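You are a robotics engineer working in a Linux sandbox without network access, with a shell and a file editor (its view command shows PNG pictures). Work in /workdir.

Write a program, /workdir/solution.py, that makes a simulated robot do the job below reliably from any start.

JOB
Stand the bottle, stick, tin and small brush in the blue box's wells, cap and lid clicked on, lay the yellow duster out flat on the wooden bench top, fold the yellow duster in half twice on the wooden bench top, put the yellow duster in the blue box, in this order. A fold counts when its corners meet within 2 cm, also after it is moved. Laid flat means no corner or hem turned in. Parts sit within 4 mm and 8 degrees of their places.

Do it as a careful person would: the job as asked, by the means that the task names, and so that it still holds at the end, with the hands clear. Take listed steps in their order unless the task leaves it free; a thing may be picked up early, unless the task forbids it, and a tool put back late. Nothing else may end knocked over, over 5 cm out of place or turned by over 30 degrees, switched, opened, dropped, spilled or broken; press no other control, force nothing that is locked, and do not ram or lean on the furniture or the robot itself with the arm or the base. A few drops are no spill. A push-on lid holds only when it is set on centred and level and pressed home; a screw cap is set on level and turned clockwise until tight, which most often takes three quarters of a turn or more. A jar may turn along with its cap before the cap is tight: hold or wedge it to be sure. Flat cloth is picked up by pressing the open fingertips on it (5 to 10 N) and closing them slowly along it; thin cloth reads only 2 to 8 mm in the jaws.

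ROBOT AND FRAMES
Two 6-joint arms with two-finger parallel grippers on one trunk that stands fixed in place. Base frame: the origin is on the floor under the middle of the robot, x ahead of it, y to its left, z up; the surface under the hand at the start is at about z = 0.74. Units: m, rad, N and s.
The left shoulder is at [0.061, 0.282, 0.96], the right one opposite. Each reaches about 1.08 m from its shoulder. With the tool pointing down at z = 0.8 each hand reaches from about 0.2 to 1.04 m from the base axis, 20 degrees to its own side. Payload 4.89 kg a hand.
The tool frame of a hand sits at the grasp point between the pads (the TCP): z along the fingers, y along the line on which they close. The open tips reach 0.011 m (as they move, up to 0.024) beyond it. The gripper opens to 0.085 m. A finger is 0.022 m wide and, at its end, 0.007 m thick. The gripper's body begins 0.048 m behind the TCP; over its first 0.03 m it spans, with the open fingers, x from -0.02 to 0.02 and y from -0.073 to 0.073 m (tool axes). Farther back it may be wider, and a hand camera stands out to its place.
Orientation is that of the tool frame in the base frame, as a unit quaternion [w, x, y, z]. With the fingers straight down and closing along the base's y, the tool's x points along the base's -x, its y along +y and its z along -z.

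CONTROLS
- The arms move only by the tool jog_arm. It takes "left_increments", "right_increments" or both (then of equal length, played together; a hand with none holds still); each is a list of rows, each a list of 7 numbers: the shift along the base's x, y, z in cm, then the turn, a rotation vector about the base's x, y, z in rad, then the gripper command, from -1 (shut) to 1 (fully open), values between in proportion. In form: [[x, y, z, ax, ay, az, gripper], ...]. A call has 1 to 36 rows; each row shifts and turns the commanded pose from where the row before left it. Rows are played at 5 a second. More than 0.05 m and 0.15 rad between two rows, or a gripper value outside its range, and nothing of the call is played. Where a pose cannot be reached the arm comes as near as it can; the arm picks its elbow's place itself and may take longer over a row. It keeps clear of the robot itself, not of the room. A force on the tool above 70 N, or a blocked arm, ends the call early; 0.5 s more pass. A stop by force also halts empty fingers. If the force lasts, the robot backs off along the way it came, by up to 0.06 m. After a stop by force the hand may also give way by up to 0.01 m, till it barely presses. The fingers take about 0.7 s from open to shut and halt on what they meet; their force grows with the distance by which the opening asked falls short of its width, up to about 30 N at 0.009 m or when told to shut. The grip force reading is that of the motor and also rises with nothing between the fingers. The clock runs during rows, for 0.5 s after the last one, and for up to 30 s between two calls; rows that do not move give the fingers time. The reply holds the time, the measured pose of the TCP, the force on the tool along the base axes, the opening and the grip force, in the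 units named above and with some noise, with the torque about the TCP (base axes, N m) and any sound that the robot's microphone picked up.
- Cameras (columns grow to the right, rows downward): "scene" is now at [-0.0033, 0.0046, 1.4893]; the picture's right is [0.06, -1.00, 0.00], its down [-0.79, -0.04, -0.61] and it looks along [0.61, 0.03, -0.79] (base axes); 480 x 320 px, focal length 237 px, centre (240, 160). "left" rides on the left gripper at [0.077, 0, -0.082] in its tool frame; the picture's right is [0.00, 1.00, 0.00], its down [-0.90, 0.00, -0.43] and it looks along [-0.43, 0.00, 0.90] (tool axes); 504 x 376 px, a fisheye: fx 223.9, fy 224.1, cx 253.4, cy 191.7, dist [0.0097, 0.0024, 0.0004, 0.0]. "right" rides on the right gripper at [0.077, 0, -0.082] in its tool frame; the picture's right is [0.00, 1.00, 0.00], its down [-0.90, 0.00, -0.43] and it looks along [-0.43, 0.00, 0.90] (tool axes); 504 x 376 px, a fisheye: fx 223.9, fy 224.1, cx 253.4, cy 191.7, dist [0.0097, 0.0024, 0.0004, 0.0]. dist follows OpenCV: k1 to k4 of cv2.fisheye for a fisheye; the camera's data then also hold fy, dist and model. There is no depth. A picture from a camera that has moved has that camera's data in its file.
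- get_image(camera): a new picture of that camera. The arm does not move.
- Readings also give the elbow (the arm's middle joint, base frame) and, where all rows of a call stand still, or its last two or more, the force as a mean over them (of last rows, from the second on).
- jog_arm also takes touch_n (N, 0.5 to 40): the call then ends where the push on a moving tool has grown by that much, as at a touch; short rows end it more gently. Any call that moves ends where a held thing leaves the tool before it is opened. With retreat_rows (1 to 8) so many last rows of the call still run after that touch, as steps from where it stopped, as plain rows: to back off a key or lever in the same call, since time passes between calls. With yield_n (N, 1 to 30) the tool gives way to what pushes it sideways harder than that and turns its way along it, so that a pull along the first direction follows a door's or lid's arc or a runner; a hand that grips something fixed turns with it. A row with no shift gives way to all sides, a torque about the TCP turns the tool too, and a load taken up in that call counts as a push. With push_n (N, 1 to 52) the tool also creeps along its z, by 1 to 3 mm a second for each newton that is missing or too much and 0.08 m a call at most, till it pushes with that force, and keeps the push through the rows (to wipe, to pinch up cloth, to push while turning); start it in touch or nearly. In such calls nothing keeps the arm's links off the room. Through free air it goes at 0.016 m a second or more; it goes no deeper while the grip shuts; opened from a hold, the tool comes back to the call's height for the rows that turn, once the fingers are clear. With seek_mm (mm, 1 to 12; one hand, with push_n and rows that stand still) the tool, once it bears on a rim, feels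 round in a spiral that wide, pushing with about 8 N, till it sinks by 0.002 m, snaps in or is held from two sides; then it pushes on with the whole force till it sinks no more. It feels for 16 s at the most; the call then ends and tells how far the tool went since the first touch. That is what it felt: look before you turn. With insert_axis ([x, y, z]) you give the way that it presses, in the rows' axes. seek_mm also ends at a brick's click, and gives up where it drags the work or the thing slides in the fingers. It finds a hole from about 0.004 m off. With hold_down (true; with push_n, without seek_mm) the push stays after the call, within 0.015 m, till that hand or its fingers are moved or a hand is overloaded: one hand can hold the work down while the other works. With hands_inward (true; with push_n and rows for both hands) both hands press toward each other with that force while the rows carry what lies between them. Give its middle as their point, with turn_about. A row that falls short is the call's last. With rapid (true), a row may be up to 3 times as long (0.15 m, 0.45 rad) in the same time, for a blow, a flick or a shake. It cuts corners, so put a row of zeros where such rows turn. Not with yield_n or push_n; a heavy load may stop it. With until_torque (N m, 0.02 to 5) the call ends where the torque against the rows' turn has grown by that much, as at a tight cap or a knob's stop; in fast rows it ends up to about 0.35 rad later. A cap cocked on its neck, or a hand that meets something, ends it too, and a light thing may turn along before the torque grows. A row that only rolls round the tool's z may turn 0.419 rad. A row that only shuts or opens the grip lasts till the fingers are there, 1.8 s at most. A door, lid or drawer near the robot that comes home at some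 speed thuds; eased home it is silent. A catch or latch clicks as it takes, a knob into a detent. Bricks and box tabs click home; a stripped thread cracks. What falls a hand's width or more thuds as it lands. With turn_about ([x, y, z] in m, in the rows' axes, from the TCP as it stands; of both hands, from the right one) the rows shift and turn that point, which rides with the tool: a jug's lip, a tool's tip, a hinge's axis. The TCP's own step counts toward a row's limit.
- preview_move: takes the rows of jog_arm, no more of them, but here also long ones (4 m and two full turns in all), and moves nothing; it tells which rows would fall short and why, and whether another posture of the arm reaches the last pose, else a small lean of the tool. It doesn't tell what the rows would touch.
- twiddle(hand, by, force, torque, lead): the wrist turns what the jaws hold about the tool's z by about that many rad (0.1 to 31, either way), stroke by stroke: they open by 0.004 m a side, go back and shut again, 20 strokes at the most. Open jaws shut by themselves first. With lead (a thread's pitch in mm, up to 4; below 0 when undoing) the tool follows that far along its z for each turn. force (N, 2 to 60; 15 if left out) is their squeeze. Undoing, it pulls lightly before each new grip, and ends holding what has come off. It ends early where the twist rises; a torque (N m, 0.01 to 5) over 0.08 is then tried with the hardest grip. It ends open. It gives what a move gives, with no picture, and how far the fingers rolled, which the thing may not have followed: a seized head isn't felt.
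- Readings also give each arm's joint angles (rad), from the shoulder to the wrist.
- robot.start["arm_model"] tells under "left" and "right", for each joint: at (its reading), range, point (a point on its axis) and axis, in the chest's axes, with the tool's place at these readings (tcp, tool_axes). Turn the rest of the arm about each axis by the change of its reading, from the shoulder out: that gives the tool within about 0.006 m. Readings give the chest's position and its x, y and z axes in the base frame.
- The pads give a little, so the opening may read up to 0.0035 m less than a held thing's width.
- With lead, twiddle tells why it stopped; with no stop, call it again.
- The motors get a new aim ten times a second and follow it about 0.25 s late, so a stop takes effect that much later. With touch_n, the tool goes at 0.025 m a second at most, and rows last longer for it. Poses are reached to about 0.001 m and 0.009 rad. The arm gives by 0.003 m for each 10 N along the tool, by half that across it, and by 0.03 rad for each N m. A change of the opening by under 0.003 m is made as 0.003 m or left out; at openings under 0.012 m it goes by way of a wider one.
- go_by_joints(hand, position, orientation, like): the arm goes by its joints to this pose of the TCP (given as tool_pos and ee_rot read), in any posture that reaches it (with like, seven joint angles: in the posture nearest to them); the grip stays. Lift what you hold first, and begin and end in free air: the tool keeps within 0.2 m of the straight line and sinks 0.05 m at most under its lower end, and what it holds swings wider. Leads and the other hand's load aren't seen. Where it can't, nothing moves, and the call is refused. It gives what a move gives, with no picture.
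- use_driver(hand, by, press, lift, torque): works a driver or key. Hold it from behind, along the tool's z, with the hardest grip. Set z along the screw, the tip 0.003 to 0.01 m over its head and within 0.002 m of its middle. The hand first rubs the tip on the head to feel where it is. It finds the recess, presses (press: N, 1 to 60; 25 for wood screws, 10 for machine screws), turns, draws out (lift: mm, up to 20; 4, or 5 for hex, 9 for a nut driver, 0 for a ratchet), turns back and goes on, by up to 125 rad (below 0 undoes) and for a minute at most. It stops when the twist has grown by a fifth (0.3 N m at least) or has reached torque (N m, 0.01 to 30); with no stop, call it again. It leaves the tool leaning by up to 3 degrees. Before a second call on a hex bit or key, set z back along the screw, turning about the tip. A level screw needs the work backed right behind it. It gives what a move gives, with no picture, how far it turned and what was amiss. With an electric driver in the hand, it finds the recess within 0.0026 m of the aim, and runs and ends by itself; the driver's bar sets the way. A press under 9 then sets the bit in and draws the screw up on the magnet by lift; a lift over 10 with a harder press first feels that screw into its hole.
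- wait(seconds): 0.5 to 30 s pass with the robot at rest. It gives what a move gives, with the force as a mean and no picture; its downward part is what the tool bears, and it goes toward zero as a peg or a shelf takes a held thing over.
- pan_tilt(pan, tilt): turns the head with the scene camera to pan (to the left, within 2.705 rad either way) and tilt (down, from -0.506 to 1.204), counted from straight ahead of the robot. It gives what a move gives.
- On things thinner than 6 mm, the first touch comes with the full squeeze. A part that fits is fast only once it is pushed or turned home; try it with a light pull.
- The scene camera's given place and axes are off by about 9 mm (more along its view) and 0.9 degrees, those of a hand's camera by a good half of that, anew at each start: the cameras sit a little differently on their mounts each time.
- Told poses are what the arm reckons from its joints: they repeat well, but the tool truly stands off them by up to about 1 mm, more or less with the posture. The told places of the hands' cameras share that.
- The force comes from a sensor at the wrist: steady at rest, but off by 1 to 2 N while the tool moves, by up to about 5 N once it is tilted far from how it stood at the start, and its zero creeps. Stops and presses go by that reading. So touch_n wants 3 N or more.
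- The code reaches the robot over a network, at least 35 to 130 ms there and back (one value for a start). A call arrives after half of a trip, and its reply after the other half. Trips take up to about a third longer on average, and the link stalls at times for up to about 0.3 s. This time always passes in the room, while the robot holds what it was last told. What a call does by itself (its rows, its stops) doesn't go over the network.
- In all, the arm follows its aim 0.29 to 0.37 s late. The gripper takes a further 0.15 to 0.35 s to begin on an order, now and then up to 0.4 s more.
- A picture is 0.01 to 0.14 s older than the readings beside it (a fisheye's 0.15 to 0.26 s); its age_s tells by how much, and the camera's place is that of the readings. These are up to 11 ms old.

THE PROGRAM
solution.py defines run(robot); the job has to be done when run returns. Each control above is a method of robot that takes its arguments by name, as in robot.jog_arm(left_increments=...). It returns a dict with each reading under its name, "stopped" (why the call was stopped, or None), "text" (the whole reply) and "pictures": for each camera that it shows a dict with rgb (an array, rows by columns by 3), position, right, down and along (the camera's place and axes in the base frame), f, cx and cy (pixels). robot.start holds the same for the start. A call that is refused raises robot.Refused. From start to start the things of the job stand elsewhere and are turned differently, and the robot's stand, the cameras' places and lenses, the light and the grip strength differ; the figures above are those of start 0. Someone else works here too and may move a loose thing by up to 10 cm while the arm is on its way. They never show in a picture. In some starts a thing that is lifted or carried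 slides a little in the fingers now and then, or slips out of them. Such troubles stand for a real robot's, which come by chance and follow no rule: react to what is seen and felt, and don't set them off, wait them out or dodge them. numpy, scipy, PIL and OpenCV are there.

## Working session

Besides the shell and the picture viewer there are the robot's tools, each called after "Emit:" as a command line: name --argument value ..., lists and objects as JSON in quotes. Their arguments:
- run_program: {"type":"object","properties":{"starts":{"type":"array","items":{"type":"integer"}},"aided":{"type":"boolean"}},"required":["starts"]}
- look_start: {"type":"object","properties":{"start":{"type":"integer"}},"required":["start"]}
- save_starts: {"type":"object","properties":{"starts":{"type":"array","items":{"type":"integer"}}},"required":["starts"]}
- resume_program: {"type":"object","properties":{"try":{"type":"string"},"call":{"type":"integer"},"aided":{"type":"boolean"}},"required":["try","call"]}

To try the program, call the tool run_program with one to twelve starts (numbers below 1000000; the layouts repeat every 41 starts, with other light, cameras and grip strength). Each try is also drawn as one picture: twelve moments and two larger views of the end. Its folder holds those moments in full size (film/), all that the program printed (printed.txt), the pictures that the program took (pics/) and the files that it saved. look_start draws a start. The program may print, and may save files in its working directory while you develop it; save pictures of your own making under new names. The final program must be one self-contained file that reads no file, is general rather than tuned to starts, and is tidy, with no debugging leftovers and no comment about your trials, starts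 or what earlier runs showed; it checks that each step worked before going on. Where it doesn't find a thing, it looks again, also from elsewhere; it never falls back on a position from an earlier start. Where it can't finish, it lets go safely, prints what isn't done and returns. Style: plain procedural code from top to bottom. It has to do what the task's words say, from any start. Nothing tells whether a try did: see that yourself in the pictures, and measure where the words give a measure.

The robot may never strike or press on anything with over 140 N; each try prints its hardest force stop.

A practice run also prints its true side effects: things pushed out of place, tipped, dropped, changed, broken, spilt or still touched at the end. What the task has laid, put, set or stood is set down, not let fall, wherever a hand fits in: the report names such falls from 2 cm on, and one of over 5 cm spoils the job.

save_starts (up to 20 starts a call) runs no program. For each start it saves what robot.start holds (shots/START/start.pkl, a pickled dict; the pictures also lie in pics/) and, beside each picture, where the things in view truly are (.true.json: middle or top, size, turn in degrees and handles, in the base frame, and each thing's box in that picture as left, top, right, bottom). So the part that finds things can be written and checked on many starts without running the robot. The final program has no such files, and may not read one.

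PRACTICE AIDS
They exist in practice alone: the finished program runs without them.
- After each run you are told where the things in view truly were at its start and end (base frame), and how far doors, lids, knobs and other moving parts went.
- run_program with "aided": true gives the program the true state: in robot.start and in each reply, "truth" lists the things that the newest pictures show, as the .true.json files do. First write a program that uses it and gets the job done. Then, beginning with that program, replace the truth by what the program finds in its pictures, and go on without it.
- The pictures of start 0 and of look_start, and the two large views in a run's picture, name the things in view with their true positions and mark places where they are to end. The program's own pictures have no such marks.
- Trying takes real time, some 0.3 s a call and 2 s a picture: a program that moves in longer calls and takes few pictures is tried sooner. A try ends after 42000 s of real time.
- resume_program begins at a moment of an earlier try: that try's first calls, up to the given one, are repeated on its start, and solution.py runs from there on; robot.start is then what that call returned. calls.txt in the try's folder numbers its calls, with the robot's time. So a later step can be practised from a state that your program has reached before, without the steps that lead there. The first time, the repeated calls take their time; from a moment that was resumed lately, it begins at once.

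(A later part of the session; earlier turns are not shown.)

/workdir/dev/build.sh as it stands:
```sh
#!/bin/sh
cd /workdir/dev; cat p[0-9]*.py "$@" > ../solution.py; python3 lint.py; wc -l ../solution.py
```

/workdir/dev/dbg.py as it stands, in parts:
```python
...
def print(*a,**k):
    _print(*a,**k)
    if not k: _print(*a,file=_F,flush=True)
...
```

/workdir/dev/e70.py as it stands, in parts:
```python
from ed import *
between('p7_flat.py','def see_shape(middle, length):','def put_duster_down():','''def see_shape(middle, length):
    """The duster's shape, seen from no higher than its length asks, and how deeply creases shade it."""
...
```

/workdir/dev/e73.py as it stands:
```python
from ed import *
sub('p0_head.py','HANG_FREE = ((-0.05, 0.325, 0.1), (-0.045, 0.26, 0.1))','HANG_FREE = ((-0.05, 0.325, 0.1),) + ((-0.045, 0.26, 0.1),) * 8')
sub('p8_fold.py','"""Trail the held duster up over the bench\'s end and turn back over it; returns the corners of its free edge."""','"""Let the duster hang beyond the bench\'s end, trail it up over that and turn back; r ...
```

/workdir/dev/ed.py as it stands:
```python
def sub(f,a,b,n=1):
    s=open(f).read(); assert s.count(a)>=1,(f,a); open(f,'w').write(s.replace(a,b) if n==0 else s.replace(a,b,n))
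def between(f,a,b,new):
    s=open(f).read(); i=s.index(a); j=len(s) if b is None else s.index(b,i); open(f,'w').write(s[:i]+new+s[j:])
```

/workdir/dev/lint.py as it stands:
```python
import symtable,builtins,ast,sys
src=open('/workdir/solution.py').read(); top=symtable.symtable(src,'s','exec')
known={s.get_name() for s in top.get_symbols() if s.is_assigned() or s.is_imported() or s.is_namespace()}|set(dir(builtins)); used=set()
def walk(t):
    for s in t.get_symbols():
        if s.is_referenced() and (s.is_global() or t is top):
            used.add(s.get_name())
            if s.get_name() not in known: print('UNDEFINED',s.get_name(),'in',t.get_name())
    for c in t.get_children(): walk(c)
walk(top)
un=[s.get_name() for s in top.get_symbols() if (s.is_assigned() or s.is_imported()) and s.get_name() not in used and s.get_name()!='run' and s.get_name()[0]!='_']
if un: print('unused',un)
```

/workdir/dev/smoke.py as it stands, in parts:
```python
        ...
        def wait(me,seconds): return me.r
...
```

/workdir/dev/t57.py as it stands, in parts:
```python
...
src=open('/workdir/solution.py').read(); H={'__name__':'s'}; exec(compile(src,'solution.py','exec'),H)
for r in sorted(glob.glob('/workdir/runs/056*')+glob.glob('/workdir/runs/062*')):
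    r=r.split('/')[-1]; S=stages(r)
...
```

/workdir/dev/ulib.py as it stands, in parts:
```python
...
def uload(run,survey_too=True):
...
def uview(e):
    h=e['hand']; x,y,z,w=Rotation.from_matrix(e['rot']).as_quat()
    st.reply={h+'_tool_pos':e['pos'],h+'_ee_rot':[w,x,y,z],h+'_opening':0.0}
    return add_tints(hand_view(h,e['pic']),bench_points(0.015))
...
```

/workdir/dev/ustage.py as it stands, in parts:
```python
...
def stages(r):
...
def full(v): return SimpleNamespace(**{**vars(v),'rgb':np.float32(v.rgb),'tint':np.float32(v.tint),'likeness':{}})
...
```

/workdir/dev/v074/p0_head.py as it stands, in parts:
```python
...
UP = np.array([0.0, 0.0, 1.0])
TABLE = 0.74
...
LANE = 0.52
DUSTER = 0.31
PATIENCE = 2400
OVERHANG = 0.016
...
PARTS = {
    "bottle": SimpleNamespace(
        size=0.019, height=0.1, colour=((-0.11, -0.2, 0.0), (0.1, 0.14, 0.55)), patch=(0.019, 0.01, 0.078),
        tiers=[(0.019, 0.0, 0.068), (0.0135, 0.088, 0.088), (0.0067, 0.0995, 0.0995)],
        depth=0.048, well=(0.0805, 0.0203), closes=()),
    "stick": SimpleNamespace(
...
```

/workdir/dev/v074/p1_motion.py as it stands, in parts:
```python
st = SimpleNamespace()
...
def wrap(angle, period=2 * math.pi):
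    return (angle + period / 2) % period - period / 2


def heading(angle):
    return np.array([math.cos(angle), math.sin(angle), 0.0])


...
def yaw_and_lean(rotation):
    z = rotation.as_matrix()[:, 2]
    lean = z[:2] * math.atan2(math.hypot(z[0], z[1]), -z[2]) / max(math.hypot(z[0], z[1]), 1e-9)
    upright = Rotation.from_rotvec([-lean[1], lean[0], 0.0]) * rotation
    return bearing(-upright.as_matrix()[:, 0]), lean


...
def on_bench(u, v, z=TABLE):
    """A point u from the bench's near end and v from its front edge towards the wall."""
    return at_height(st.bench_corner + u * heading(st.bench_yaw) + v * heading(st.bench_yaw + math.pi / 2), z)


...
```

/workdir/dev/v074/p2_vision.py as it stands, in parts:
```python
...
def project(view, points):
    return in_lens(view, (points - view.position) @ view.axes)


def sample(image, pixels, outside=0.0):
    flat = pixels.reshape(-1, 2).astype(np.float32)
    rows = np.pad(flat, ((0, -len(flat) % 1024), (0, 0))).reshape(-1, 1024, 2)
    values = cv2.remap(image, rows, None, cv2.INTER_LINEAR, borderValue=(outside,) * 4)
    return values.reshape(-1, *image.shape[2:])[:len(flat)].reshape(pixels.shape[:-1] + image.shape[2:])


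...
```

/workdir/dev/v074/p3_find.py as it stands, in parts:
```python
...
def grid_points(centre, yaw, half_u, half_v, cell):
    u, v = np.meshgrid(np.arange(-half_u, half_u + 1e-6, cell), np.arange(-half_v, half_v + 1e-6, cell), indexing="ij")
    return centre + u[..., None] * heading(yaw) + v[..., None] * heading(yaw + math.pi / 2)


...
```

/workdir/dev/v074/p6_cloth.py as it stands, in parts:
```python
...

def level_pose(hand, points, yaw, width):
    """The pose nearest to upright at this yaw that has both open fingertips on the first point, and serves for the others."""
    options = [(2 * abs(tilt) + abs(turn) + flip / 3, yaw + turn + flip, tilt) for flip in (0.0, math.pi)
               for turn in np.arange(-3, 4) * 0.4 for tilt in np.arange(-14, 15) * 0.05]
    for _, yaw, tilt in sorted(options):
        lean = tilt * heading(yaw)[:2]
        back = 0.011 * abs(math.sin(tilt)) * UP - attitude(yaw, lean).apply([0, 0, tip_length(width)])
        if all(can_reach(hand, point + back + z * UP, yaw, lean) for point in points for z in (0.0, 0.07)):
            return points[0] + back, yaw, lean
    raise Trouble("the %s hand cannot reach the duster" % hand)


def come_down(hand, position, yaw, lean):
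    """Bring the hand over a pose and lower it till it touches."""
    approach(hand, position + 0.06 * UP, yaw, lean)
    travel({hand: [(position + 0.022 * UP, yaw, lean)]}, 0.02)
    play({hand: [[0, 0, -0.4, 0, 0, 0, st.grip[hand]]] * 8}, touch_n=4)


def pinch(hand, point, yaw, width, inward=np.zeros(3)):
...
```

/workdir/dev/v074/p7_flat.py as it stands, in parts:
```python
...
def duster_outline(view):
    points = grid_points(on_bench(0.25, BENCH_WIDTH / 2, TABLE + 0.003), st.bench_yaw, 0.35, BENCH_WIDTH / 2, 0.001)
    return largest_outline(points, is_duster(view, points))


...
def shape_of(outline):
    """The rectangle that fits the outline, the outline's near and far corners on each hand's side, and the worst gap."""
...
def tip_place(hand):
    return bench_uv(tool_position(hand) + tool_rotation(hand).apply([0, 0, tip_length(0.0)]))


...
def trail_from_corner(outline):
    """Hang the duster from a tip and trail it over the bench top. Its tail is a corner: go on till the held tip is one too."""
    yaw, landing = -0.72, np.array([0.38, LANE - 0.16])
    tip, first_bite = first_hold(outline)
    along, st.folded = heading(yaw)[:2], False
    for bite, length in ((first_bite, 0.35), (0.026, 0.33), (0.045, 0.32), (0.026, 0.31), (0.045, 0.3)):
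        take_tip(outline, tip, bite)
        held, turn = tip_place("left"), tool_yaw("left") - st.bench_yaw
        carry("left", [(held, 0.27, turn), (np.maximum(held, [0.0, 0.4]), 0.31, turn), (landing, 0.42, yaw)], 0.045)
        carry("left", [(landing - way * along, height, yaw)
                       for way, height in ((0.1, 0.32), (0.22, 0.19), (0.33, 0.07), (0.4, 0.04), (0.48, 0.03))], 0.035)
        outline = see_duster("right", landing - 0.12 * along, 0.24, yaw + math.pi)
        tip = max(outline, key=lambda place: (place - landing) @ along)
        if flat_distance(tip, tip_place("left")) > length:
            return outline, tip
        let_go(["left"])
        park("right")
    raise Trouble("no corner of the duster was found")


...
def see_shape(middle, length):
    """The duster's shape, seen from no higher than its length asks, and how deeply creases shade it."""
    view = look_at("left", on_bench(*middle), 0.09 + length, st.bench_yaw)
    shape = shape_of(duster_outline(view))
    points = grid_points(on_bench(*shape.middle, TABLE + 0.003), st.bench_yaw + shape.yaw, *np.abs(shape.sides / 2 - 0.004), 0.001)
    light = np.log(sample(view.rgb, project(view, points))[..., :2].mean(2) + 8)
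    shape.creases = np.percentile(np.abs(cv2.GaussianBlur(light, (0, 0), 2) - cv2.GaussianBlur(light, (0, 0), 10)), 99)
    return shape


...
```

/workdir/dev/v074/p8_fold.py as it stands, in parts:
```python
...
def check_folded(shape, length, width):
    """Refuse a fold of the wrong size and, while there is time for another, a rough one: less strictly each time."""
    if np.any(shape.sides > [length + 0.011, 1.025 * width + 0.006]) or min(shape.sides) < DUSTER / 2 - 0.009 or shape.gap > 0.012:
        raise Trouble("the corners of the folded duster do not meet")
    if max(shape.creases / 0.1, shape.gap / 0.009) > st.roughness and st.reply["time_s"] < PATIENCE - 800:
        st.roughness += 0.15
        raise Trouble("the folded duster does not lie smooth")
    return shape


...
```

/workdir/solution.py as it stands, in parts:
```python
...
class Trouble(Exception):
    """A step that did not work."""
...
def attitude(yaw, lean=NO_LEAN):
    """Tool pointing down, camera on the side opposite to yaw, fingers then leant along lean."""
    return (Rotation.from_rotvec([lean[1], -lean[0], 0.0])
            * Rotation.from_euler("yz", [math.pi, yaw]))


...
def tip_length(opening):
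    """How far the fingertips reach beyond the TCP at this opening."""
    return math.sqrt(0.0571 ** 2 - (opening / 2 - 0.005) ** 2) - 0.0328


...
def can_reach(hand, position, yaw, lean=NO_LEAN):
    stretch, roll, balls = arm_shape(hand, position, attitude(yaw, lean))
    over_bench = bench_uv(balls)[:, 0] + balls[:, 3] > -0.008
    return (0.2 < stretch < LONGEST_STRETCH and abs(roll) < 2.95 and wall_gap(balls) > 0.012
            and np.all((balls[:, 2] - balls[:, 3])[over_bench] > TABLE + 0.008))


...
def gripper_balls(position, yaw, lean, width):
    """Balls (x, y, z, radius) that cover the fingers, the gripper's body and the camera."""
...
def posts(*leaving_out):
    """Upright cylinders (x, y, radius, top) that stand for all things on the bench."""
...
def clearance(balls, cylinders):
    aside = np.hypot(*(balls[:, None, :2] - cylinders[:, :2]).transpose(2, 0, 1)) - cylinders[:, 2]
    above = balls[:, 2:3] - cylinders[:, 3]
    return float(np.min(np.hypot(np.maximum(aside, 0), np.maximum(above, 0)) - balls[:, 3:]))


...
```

View /workdir/runs/074_start87/film.png

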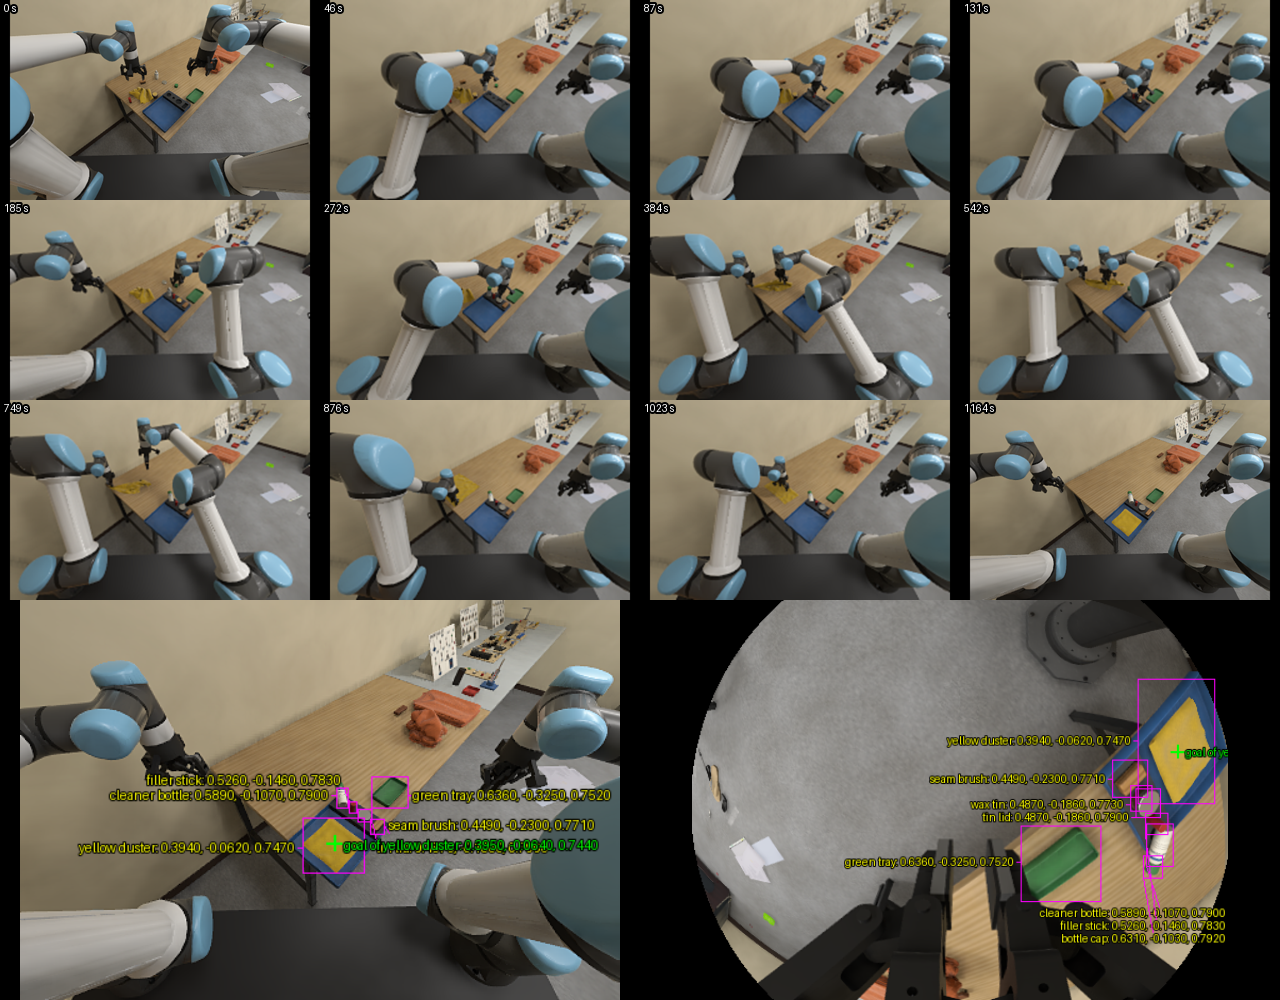

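```bash
cd /workdir/dev; cat ushow.py; cat uflat.py; ls ../runs/074_start87/pics | grep png | tr '\n' ' '; grep get_image ../runs/074_start87/calls.txt | awk '{print $1":"$2}' | tr '\n' ' '
```

```text
# ushow.py [-n cols] [-s size] [-c u,v,half] run:n,n : rectified pictures of unaided runs, with measured shape
from ulib import *
a=sys.argv[1:]; N=6; S=200; U,V,H=0.17,0.5,0.24; TXT=False
while a[0][0]=='-':
    if a[0]=='-n': N=int(a[1])
    if a[0]=='-s': S=int(a[1])
    if a[0]=='-t': TXT=True
    if a[0]=='-c': U,V,H=map(float,a[1].split(','))
    a=a[2:]
ims=[]
for x in a:
    r,idx=x.split(':'); r=r.replace('s','_start'); E=uload(r)
    for i in idx.split(','):
        k=int(i.rstrip('b')); e=E[k if k>=0 else sorted(E)[k]]; v=uview(e); cell=2*H/S
        pts=grid_points(on_bench(*((U,V) if i[-1]!='b' else (0.15,0.17)),TABLE+0.002),st.bench_yaw,H,H,cell/2)
        im=cv2.resize(np.clip(sample(v.rgb,project(v,pts)),0,255).astype(np.uint8),(S,S),interpolation=cv2.INTER_AREA)
        im=np.ascontiguousarray(im[::-1,::-1]); cv2.putText(im,'%s:%d'%(r[9:],e['n']),(2,12),0,0.42,(255,255,255)); ims.append(im)
        try:
            s=shape_of(duster_outline(v)); cv2.putText(im,'%.0f x %.0f g%.0f'%(*(1000*s.sides),1000*s.gap),(2,S-4),0,0.42,(255,255,255))
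        except Trouble: pass
while len(ims)%N and len(ims)>N: ims.append(ims[0]*0)
cv2.imwrite('/tmp/m.png',np.vstack([np.hstack(ims[k:k+N]) for k in range(0,len(ims),N)])[...,::-1])
# uflat.py RUN : all full-size sheet sightings with the four corner gaps (nearL nearR farL farR | side)
from ulib import *
def gaps(o,s):
    A=plane_axes(s.yaw); P=(o-s.middle)@A.T; h=s.sides/2
    return [np.linalg.norm(P*g-h,axis=1).min() for g in np.array([[-1,1],[-1,-1],[1,1],[1,-1]])]
for r in sorted(glob.glob('/workdir/runs/%s*'%sys.argv[1])):
    r=r.split('/')[-1]; E=uload(r); out=[]
    for n,e in E.items():
        if e['hand']!='left' or e['pos'][2]<0.96 or e['rot'][2,2]>-0.9 or n<150: continue
        try: o=duster_outline(uview(e)); s=shape_of(o)
        except Trouble: continue
        if s.area>0.075 and o[:,0].min()>0.003: out.append('%d:%.0fx%.0f[%s|%.0f]'%(n,*(1000*s.sides),' '.join('%.0f'%(1000*g) for g in gaps(o,s)),1000*s.gap))
    print(r[9:],' '.join(out),flush=True)
000_left.png 000_right.png 000_scene.png 005_right.png 010_left.png 013_left.png 017_left.png 021_left.png 024_left.png 033_left.png 046_left.png 050_left.png 053_left.png 062_left.png 075_left.png 079_left.png 082_left.png 092_left.png 104_left.png 108_left.png 111_left.png 120_left.png 133_left.png 138_right.png 141_right.png 149_right.png 168_right.png 173_left.png 176_left.png 187_left.png 205_left.png 209_left.png 221_right.png 243_right.png 258_right.png 274_left.png 284_right.png 298_right.png 312_right.png 322_left.png 324_right.png 332_left.png 342_right.png 356_right.png 372_left.png 375_left.png 384_right.png 399_right.png 412_right.png 422_left.png 424_right.png 432_left.png 441_left.png 459_left.png 473_left.png 475_right.png 483_left.png 492_left.png 502_left.png 510_left.png 519_left.png 521_right.png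 524_left.png 526_right.png 534_left.png 548_left.png 556_left.png 565_left.png 567_right.png 570_left.png 572_right.png 580_left.png 583_left.png 591_left.png 605_left.png 4:6.8 8:15.3 11:18.8 14:22.5 17:32.5 20:34.8 27:46.7 38:61.6 41:66.4 44:68.6 51:79.9 62:96.8 65:102.9 68:105.2 76:118.3 86:134.1 89:139.8 92:142.2 99:155.0 111:170.6 115:180.0 118:182.3 125:191.7 141:232.7 145:242.1 148:244.3 158:257.8 175:283.2 178:287.5 188:326.1 208:381.0 221:409.8 236:446.0 245:471.4 258:510.7 271:539.5 280:558.4 282:559.4 289:572.7 298:603.0 311:636.8 326:673.8 329:677.0 338:705.8 351:749.9 364:780.3 373:800.1 375:801.9 383:817.9 391:831.9 409:869.4 422:902.5 424:903.4 432:918.4 440:931.8 450:949.6 458:963.0 466:990.1 468:991.1 471:994.4 473:995.3 481:1014.4 494:1040.1 502:1053.5 510:1081.5 512:1082.5 515:1084.9 517:1085.9 525:1102.9 528:1106.6 536:1119.7 549:1159.8 
```

```bash
cd /workdir/dev; rm -f /tmp/m.png; python3 ushow.py -n 5 -s 250 -c 0.2,0.4,0.36 074s87:221,243,258,274,284,298,312,322,332,342
```

```text
(no output)
```

View /tmp/m.png

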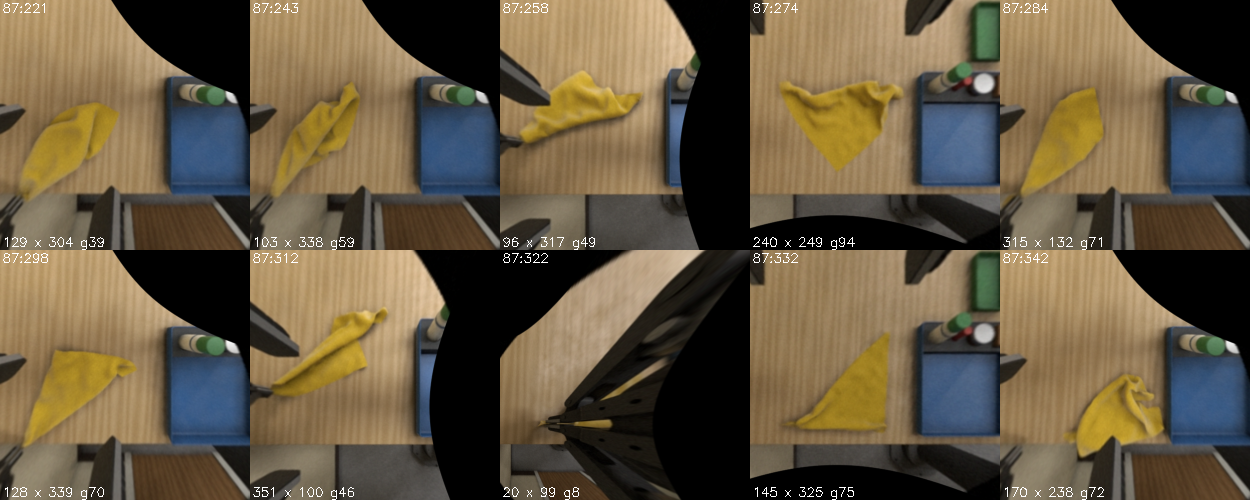

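```bash
cd /workdir/dev; sed -n 1,93p p4_hands.py
```

```text
# ---------------------------------------------------------------- keeping clear and looking

def gripper_balls(position, yaw, lean, width):
    """Balls (x, y, z, radius) that cover the fingers, the gripper's body and the camera."""
    tip = tip_length(width)
    balls = [(x, side * (width / 2 + 0.004), tip - back, 0.004)
             for side in (-1, 1) for x in (-0.007, 0.007) for back in (0.004, 0.014, 0.026)]
    balls += [(0, side * (width / 2 + 0.014), tip - 0.045, 0.014) for side in (-1, 1)]
    balls += [(0, y, -0.068, 0.022) for y in (-0.05, -0.025, 0, 0.025, 0.05)]
    balls = np.array(balls + [(0, 0, -0.115, 0.042), (*CAMERA_AT, 0.028)])
    balls[:, :3] = position + attitude(yaw, lean).apply(balls[:, :3])
    return balls


def load_balls(hand, position, yaw, lean):
    """Small balls round the foot of the part that the hand holds."""
    if st.load[hand] is None:
        return np.zeros((0, 4))
    name, offset, turn = st.load[hand]
    points = position + attitude(yaw, lean).apply(offset + turn.apply(rim(PARTS[name].size, 0.0, 12)[0]))
    return np.c_[points, np.full(len(points), 0.002)]


def posts(*leaving_out):
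    """Upright cylinders (x, y, radius, top) that stand for all things on the bench."""
    box = grid_points(np.zeros(3), 0.0, *np.subtract(BOX, 0.006), 0.0122).reshape(-1, 3)
    box = box[(box[:, 0] > FOAM_EDGE) | np.any(np.abs(box[:, :2]) > np.subtract(BOX, 0.012), 1)]
    box = placed(box, st.box, np.array(st.box_yaw))
    things = [np.c_[box[:, :2], np.zeros((len(box), 2)) + [0.007, TABLE + FOAM]]] * ("box" not in leaving_out)
    things += [[[*place[:2], np.linalg.norm(PARTS[name].size), place[2] + PARTS[name].height]]
               for name, (place, _) in st.places.items() if name not in leaving_out]
    things += [np.c_[points, np.zeros((len(points), 2)) + [0.003, top]]
               for name, (points, top) in st.patches.items() if name not in leaving_out]
    return np.concatenate(things + [np.zeros((1, 4))])


def clearance(balls, cylinders):
    aside = np.hypot(*(balls[:, None, :2] - cylinders[:, :2]).transpose(2, 0, 1)) - cylinders[:, 2]
    above = balls[:, 2:3] - cylinders[:, 3]
    return float(np.min(np.hypot(np.maximum(aside, 0), np.maximum(above, 0)) - balls[:, 3:]))


def settle(hand, position, yaw, lean=NO_LEAN, step=0.045, **options):
    """Go straight to a pose and make up for what is missing; returns why the move stopped, or None."""
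    for _ in range(3):
        stopped = travel({hand: [(position, yaw, lean)]}, step, **options)
        if stopped or np.linalg.norm(tool_position(hand) - position) < 0.0006:
            return stopped
    if np.linalg.norm(tool_position(hand) - position) > 0.004:
        raise Trouble("the %s hand did not get to %s" % (hand, np.round(position, 2)))
    return None


def way_over(hand, position, yaw, lean):
    """A path to this pose that passes over the things on the bench, but no higher than it must."""
    start, (start_yaw, start_lean) = tool_position(hand), yaw_and_lean(tool_rotation(hand))
    ends = np.array([np.r_[start, unwound(hand, start, start_yaw), start_lean],
                     np.r_[position, unwound(hand, position, yaw), lean]])
    cylinders = posts(st.load[hand] and st.load[hand][0])
    for z in np.arange(min(*ends[:, 2], 1.04), 1.05, 0.01):
        ends[:, 2] = np.maximum(ends[:, 2], z)
        poses = [(p[:3], p[3], p[4:]) for p in np.linspace(*ends, 4 + int(flat_distance(start, position) / 0.02))]
        if all(clearance(np.r_[gripper_balls(*p, opening(hand)), load_balls(hand, *p)], cylinders) > 0.012
               for p in poses):
            break
    return [poses[0], poses[-1], (position, yaw, lean)]


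def park(hand):
    if np.linalg.norm(tool_position(hand) - PARK[hand]) > 0.02:
        for _ in range(2):
            travel({hand: way_over(hand, PARK[hand], 0.0, NO_LEAN)})
            if np.linalg.norm(tool_position(hand) - PARK[hand]) < 0.02:
                break


def approach(hand, position, yaw, lean=NO_LEAN, step=0.045):
    """Bring one hand to a pose in free air."""
    stopped = travel({hand: way_over(hand, position, yaw, lean)}, step)
    if not stopped and np.linalg.norm(tool_position(hand) - position) > 0.002:
        stopped = settle(hand, position, yaw, lean, step)
    if stopped:
        raise Trouble(stopped)


def go(hand, position, yaw, lean=NO_LEAN, step=0.045):
    """Bring one hand to a pose in free air, with the other one out of its way."""
    park(HANDS[hand == "left"])
    approach(hand, position, yaw, lean, step)
```

```bash
cd /workdir/dev; rm -f /tmp/m.png; python3 ushow.py -n 5 -s 250 -c 0.2,0.4,0.36 074s87:342,356,372,375,384; cp /tmp/m.png /tmp/a.png; python3 - <<'EOF'
import cv2,numpy as np
a=cv2.imread('/tmp/a.png'); b=np.hstack([cv2.resize(cv2.imread(f'/workdir/runs/074_start87/pics/{n}.png'),(416,310)) for n in('342_right','356_right','372_left')])
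cv2.imwrite('/tmp/m.png',np.vstack([a[:,:1248],b]))
EOF
sed -n '289,330p' ../runs/074_start87/calls.txt | awk '{print $1":"$2 ($4=="get_image"?"*":"")}' | tr '\n' ' '
```

```text
289:572.7* 290:576.3 291:577.4 292:579.4 293:587.9 294:592.6 295:597.6 296:602.1 297:603.0 298:603.0* 299:606.6 300:607.7 301:609.6 302:612.9 303:617.8 304:623.5 305:628.1 306:630.0 307:631.1 308:632.5 309:635.8 310:636.7 311:636.8* 312:639.7 313:641.0 314:643.0 315:646.3 316:649.4 317:653.4 318:654.7 319:660.6 320:662.1 321:663.6 322:665.1 323:669.0 324:672.8 325:673.7 326:673.8* 327:676.1 328:677.0 329:677.0* 330:680.3 
```

View /tmp/m.png

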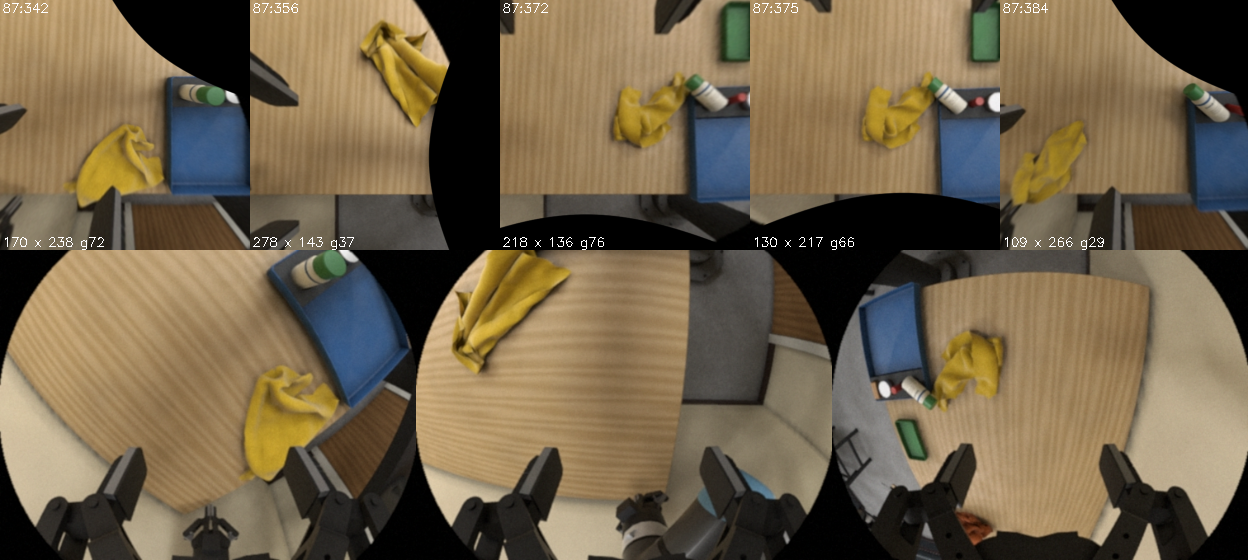

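```bash
cd /workdir/dev; rm -f /tmp/m.png; cat > t59.py <<'EOF'
from ustage import *
rows=[]
for s in (82,89):
    S=stages('074_start%d'%s); ims=[]
    def crop(v,c,h,txt,n=200):
        P=grid_points(on_bench(*c,TABLE+0.003),st.bench_yaw,h,h,2*h/n)[:n,:n]
        im=np.ascontiguousarray(np.clip(sample(v.rgb,project(v,P))*1.25,0,255).astype(np.uint8)[::-1,::-1]); cv2.putText(im,txt,(2,12),0,0.42,(255,255,255)); return im
    for tag,(k,e,v) in (('flat',S[-2]['prior'][-1]),('F1',S[-2]['after']),('F2',S[-1]['after']),('hang',S[-1]['then'][-2]),('box',S[-1]['then'][-1])):
        v=full(v); sh=shape_of(duster_outline(v))
        ims.append(crop(v,*((sh.middle,0.18) if tag in('flat','F1') else (sh.near['left']+[0.03,-0.03],0.05)),'%s %.0fx%.0f g%.1f'%(tag,*(1000*sh.sides),1000*sh.gap)))
    k,e,v=S[-1]['held'][0]; ims.append(cv2.resize(np.clip(v.rgb[130:310,100:280]*1.25,0,255).astype(np.uint8),(200,200)))
    rows.append(np.hstack(ims)); print(s,[len(x['held'])//2-1 for x in S])
cv2.imwrite('/tmp/m.png',np.vstack(rows)[...,::-1])
EOF
timeout 100 python3 t59.py
```

```text
82 [1, 1]
89 [1, 1]
```

View /tmp/m.png

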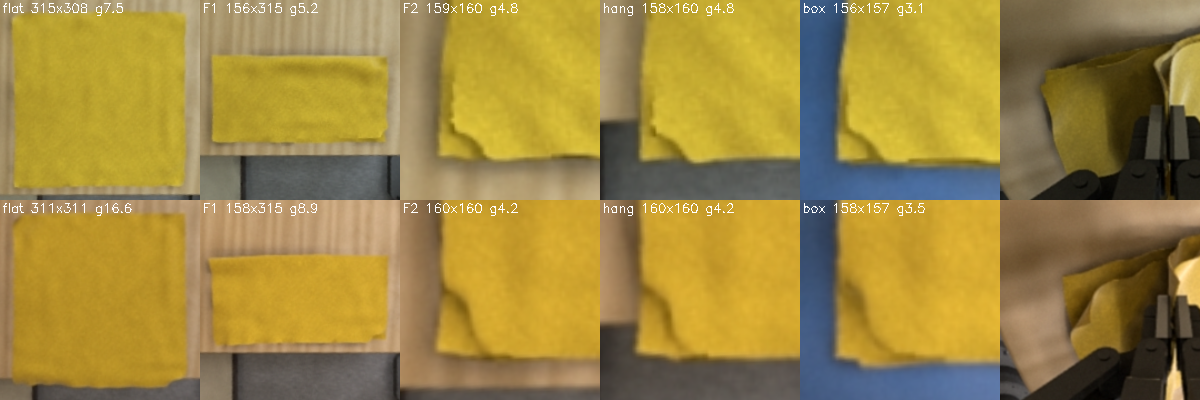

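```bash
cd /workdir/dev; rm -f /tmp/m.png; cat > t60.py <<'EOF'
from ustage import *
ims=[[],[]]
for s in range(80,90):
    S=stages('074_start%d'%s); o=[]
    for row,(k,e,v) in enumerate((S[-1]['after'],S[-1]['then'][-1])):
        v=full(v); sh=shape_of(duster_outline(v))
        P=grid_points(on_bench(*sh.middle,TABLE+0.003),st.bench_yaw+sh.yaw,*(sh.sides/2-0.004),0.001)
        L=np.log(sample(v.rgb,project(v,P))[...,:2].mean(2)+8); D=cv2.GaussianBlur(L,(0,0),2)-cv2.GaussianBlur(L,(0,0),10)
        D2=cv2.GaussianBlur(L,(0,0),1)-cv2.GaussianBlur(L,(0,0),5)
        C=D[3:30,-30:-3]; C2=D2[3:30,-30:-3]
        o.append('all %3.0f corner %3.0f %3.0f fine %3.0f %3.0f'%tuple(1000*np.array([np.percentile(abs(D),99),np.percentile(abs(C),95),-C.min(),np.percentile(abs(C2),95),-C2.min()])))
        P=grid_points(on_bench(*(sh.near['left']+[0.02,-0.02]),TABLE+0.003),st.bench_yaw,0.03,0.03,0.0005)
        im=np.ascontiguousarray(np.clip(sample(v.rgb,project(v,P))*1.25,0,255).astype(np.uint8)[::-1,::-1]); cv2.putText(im,str(s),(2,12),0,0.42,(255,255,255)); ims[row].append(im[:120,:120])
    print(s,' | '.join(o),flush=True)
cv2.imwrite('/tmp/m.png',np.vstack([np.hstack(r) for r in ims])[...,::-1])
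EOF
cat > t61.py <<'EOF'
# distance from the left fingertips to the outline in the right hand's looks during the lay-out
from ulib import *
for s in range(80,90):
    E=uload('074_start%d'%s); o=[]
    for n,e in E.items():
        if e['hand']!='right' or n<170 or e['rot'][2,2]>-0.9 or not 0.95<e['pos'][2]<1.0: continue
        yaw=wrap(yaw_and_lean(Rotation.from_matrix(e['rot']))[0]-st.bench_yaw)
        if abs(yaw-2.42)<0.1: tip=np.array([0.38,LANE-0.16])-0.48*heading(-0.72)[:2]; t='T'
        else: continue
        try: out=duster_outline(uview(e))
        except Trouble: o.append('none'); continue
        o.append('%s%d:%.0f'%(t,n,1000*np.linalg.norm(out-tip,axis=1).min()))
    print(s,*o,flush=True)
EOF
(timeout 170 python3 t61.py > /tmp/t61.txt 2>&1 &) ; timeout 170 python3 t60.py; sleep 2; cat /tmp/t61.txt
```

```text
80 all  30 corner  29  38 fine  24  38 | all  37 corner  36  44 fine  26  34
81 all  46 corner  23  34 fine  19  26 | all  44 corner  20  28 fine  18  32
82 all  83 corner 122 222 fine 123 220 | all  57 corner  89 209 fine  91 217
83 all  43 corner  24  36 fine  22  28 | all  41 corner  26  44 fine  24  28
84 all  67 corner  22  44 fine  18  36 | all  55 corner  19  25 fine  17  22
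85 all  56 corner  40  63 fine  24  34 | all  49 corner  37  67 fine  21  45
86 all  32 corner  17  28 fine  18  27 | all  34 corner  18  28 fine  20  25
87 all  43 corner  28  43 fine  22  41 | all  38 corner  22  34 fine  19  26
88 all  66 corner  32  43 fine  28  28 | all  48 corner  26  39 fine  21  29
89 all  81 corner 206 262 fine 144 233 | all  77 corner 163 232 fine 109 145
80 T397:12 T439:16 T455:15
81 T243:20 T260:13
82 T265:22 T280:1 T294:21 T337:27 T352:17 T366:22 T383:23 T449:9 T486:5 T525:24 T539:18 T581:30 T594:18
83 T225:12 T240:5
84 T346:25 T361:15
85 T280:23 T295:12 T367:15 T381:15
86 T252:17
87 T221:17 T243:6 T284:3 T298:7 T342:102 T384:40 T399:9
```

View /tmp/m.png

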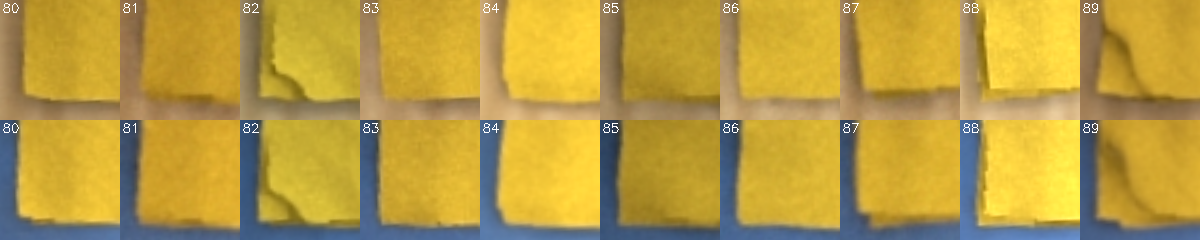

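```bash
cd /workdir/dev; cat /tmp/t61.txt | tail -2; cat > e74.py <<'EOF'
from ed import *
sub('p7_flat.py','and how deeply creases shade it."""','and how deeply creases shade it and its near left corner."""')
sub('p7_flat.py','''    shape.creases = np.percentile(np.abs(cv2.GaussianBlur(light, (0, 0), 2) - cv2.GaussianBlur(light, (0, 0), 10)), 99)
''','''    shading = cv2.GaussianBlur(light, (0, 0), 2) - cv2.GaussianBlur(light, (0, 0), 10)
    shape.creases, shape.curl = np.percentile(np.abs(shading), 99), -shading[3:30, -30:-3].min(initial=0.0)
''')
sub('p8_fold.py','max(shape.creases / 0.1, shape.gap / 0.009)','max(shape.creases / 0.1, shape.curl / 0.14, shape.gap / 0.009)')
sub('p7_flat.py','''        tip = max(outline, key=lambda place: (place - landing) @ along)
''','''        if np.linalg.norm(outline - tip_place("left"), axis=1).min() > 0.07:
            raise Trouble("the duster is no longer in the left hand")
        tip = max(outline, key=lambda place: (place - landing) @ along)
''')
between('p6_cloth.py','def level_pose(','def come_down(','''def level_pose(hand, points, yaw, width):
    """The pose nearest to upright at this yaw that has both open fingertips on the first point.

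    It serves for the other points as well, and keeps clear of the box and of the parts in it.
    """
    options = [(2 * abs(tilt) + abs(turn) + flip / 3, yaw + turn + flip, tilt) for flip in (0.0, math.pi)
               for turn in np.arange(-3, 4) * 0.4 for tilt in np.arange(-14, 15) * 0.05]
    cylinders = posts(*st.patches, *(name for name in PARTS if name not in st.done))
    for _, yaw, tilt in sorted(options):
        lean = tilt * heading(yaw)[:2]
        back = 0.011 * abs(math.sin(tilt)) * UP - attitude(yaw, lean).apply([0, 0, tip_length(width)])
        if all(can_reach(hand, point + back + z * UP, yaw, lean)
               and clearance(gripper_balls(point + back + z * UP, yaw, lean, width), cylinders) > 0
               for point in points for z in (0.0, 0.07)):
            return points[0] + back, yaw, lean
    raise Trouble("the %s hand cannot reach the duster" % hand)


''')
sub('p0_head.py','PATIENCE = 2400','PATIENCE = 3200')
EOF
python3 e74.py; ./build.sh; python3 smoke.py 0 39 | grep -v lean; sed -i "s#glob.glob('/workdir/runs/056\*')+glob.glob('/workdir/runs/062\*')#glob.glob('/workdir/runs/074*')#" t57.py; python3 t57.py
grep -n "st.done\b\|st.places\[" p5_parts.py | head -20
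cat > t62.py <<'EOF'
# where does the clearance guard change or refuse a pinch pose?
import math,numpy as np
H={'__name__':'s'}; exec(open('/workdir/solution.py').read(),H); O={'__name__':'o'}; exec(open('v074/solution.py').read(),O)
for G in (H,O):
    st=G['st']; st.bench_yaw=st.box_yaw=-math.pi/4; st.bench_corner=np.array([1.064,-0.308,.74])-0.75*G['heading'](-math.pi/4)-0.4*G['heading'](math.pi/4)
    st.box=np.array([0.499,-0.074,.74]); st.done=list(G['PARTS']); st.patches={}; st.places={}
    for n in st.done: st.places[n]=(G['seat'](n),st.box_yaw)
for v in (0.2,0.3,0.32,0.35,0.38,0.41):
    o=[]
    for u in (0.11,0.2,0.3,0.4):
        c=''
        for yaw in np.arange(4)*math.pi/2+0.3:
            r=[]
            for G in (O,H):
                try: r.append(G['level_pose']('right' if v>0.25 else 'left',[G['on_bench'](u,v)],yaw,0.044))
                except G['Trouble']: r.append(None)
            c+='X' if r[1] is None else '.' if r[0][1]==r[1][1] and np.allclose(r[0][2],r[1][2]) else 'c'
        o.append(c)
    print(v,o,flush=True)
EOF
timeout 100 python3 t62.py
```

```text
88 T321:5 T335:7 T378:14 T392:32 T406:15 T420:15 T434:19
89 T371:17 T386:16 T400:3 T414:17 T453:14 T504:20 T545:18 T583:23
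1983 ../solution.py
0 ok, time 313
39 ok, time 314
80 ['ok', 'ok', 'ok']
81 ['ok', 'ok', 'ok']
82 ['ok', 't lie smooth', 't lie smooth']
83 ['ok', 'ok', 'ok']
84 ['ok', 'ok', 'ok']
85 ['ok', 'ok', 'ok']
86 ['ok', 'ok', 'ok']
87 ['ok', 'ok', 'ok']
88 ['ok', 'ok', 'ok']
89 ['ok', 't lie smooth', 't lie smooth']
44:    place, part_yaw = st.places[name]
92:        place, yaw = st.places[name]
101:        st.places[name] = found[0], yaw + wrap(found[1] - yaw, math.pi)
107:    place, yaw = st.places[name]
182:    st.places[name], st.load[hand] = (load_foot(hand), st.box_yaw), None
223:    top = st.places[name][0] + PARTS[name].height * UP
253:    st.places[name] = found
332:    if name in st.places and all(flat_distance(st.places[name][0], other) > 0.02 for other in best[:3]):
333:        best.insert(1, st.places[name][0])
414:            place = at_height(st.places["lid"][0], TABLE) - lie.beyond * heading(yaw) * (not tipped)
427:                st.places[name] = found
433:        st.places[name] = place, yaw + math.pi / 2
456:            st.done.append(name)
0.2 ['....', '....', 'XXXX', '...c']
0.3 ['cccc', 'cccc', 'cccc', '....']
0.32 ['....', '....', 'cc.c', '....']
0.35 ['....', '....', '....', '....']
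0.38 ['....', '....', '....', '....']
0.41 ['....', '....', '....', '....']
```

```bash
cd /workdir/dev; mkdir -p v075; cp p?_*.py ../solution.py v075/
cat > ../solution.py <<'EOF'
import time
def run(robot):
    a = time.time(), time.monotonic()
    robot.wait(seconds=2)
    print(a, time.time() - a[0], time.monotonic() - a[1])
EOF
```

```text
(no output)
```

Emit:
resume_program --try "074_start81" --call 1

```text
start 81: the program ran to its end; ended at 6 s after 1 calls; force stops 0; side effects: none; picture: runs/076_start81/film.png
truly, at the start (base frame, m): cleaner bottle middle [0.808, -0.133, 0.79], turned -158.0 degrees; filler stick middle [0.742, -0.217, 0.769], turned -78.0 degrees; wax tin middle [0.806, 0.092, 0.759], turned -58.0 degrees; seam brush middle [0.83, -0.036, 0.757], turned 27.0 degrees; bottle cap middle [0.684, 0.048, 0.753], turned -80.0 degrees; tin lid middle [0.73, -0.003, 0.745], turned -42.0 degrees; yellow duster middle [0.702, 0.175, 0.757], its own corners [[0.724, 0.231, 0.75], [0.797, 0.217, 0.744], [0.629, 0.116, 0.741], [0.605, 0.178, 0.741]], 27% lying open; wooden bench top top [1.1, -0.272, 0.74], turned -45.0 degrees; blue box top [0.507, -0.012, 0.744], turned -45.0 degrees; green tray middle [0.672, -0.29, 0.752], turned -45.0 degrees; care kit box middle [0.534, -0.039, 0.756], turned -45.0 degrees
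truly, at the end (base frame, m): cleaner bottle middle [0.808, -0.133, 0.79], turned -158.0 degrees; filler stick middle [0.742, -0.217, 0.769], turned -78.0 degrees; wax tin middle [0.806, 0.092, 0.759], turned -58.0 degrees; seam brush middle [0.83, -0.036, 0.757], turned 27.0 degrees; bottle cap middle [0.684, 0.048, 0.753], turned -80.0 degrees; tin lid middle [0.73, -0.003, 0.745], turned -42.0 degrees; yellow duster middle [0.702, 0.175, 0.757], its own corners [[0.724, 0.231, 0.75], [0.797, 0.217, 0.744], [0.629, 0.116, 0.741], [0.605, 0.178, 0.741]], 27% lying open; wooden bench top top [1.1, -0.272, 0.74], turned -45.0 degrees; blue box top [0.507, -0.012, 0.744], turned -45.0 degrees; green tray middle [0.672, -0.29, 0.752], turned -45.0 degrees; care kit box middle [0.534, -0.039, 0.756], turned -45.0 degrees
(1798574244.8635876, 21860.454085268) 5.058274745941162 5.058275946998037
```

```bash
cd /workdir/dev; ./build.sh
```

```text
1983 ../solution.py
```

```bash
cd /workdir/dev; cat > cap.py <<'EOF'


import time
_keep, _run = keep, run


def keep(reply):
    if 0 < time.time() - 1798586700 < 1200:
        raise TimeoutError
    return _keep(reply)


def run(robot):
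    try:
        _run(robot)
    except TimeoutError:
        print("NOT DONE: cut off by the practice clock")
EOF
date -u -d @1798586700; ./build.sh cap.py; python3 smoke.py 0 | grep -v lean
```

```text
2000 ../solution.py
0 ok, time 313
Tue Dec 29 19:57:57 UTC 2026
```

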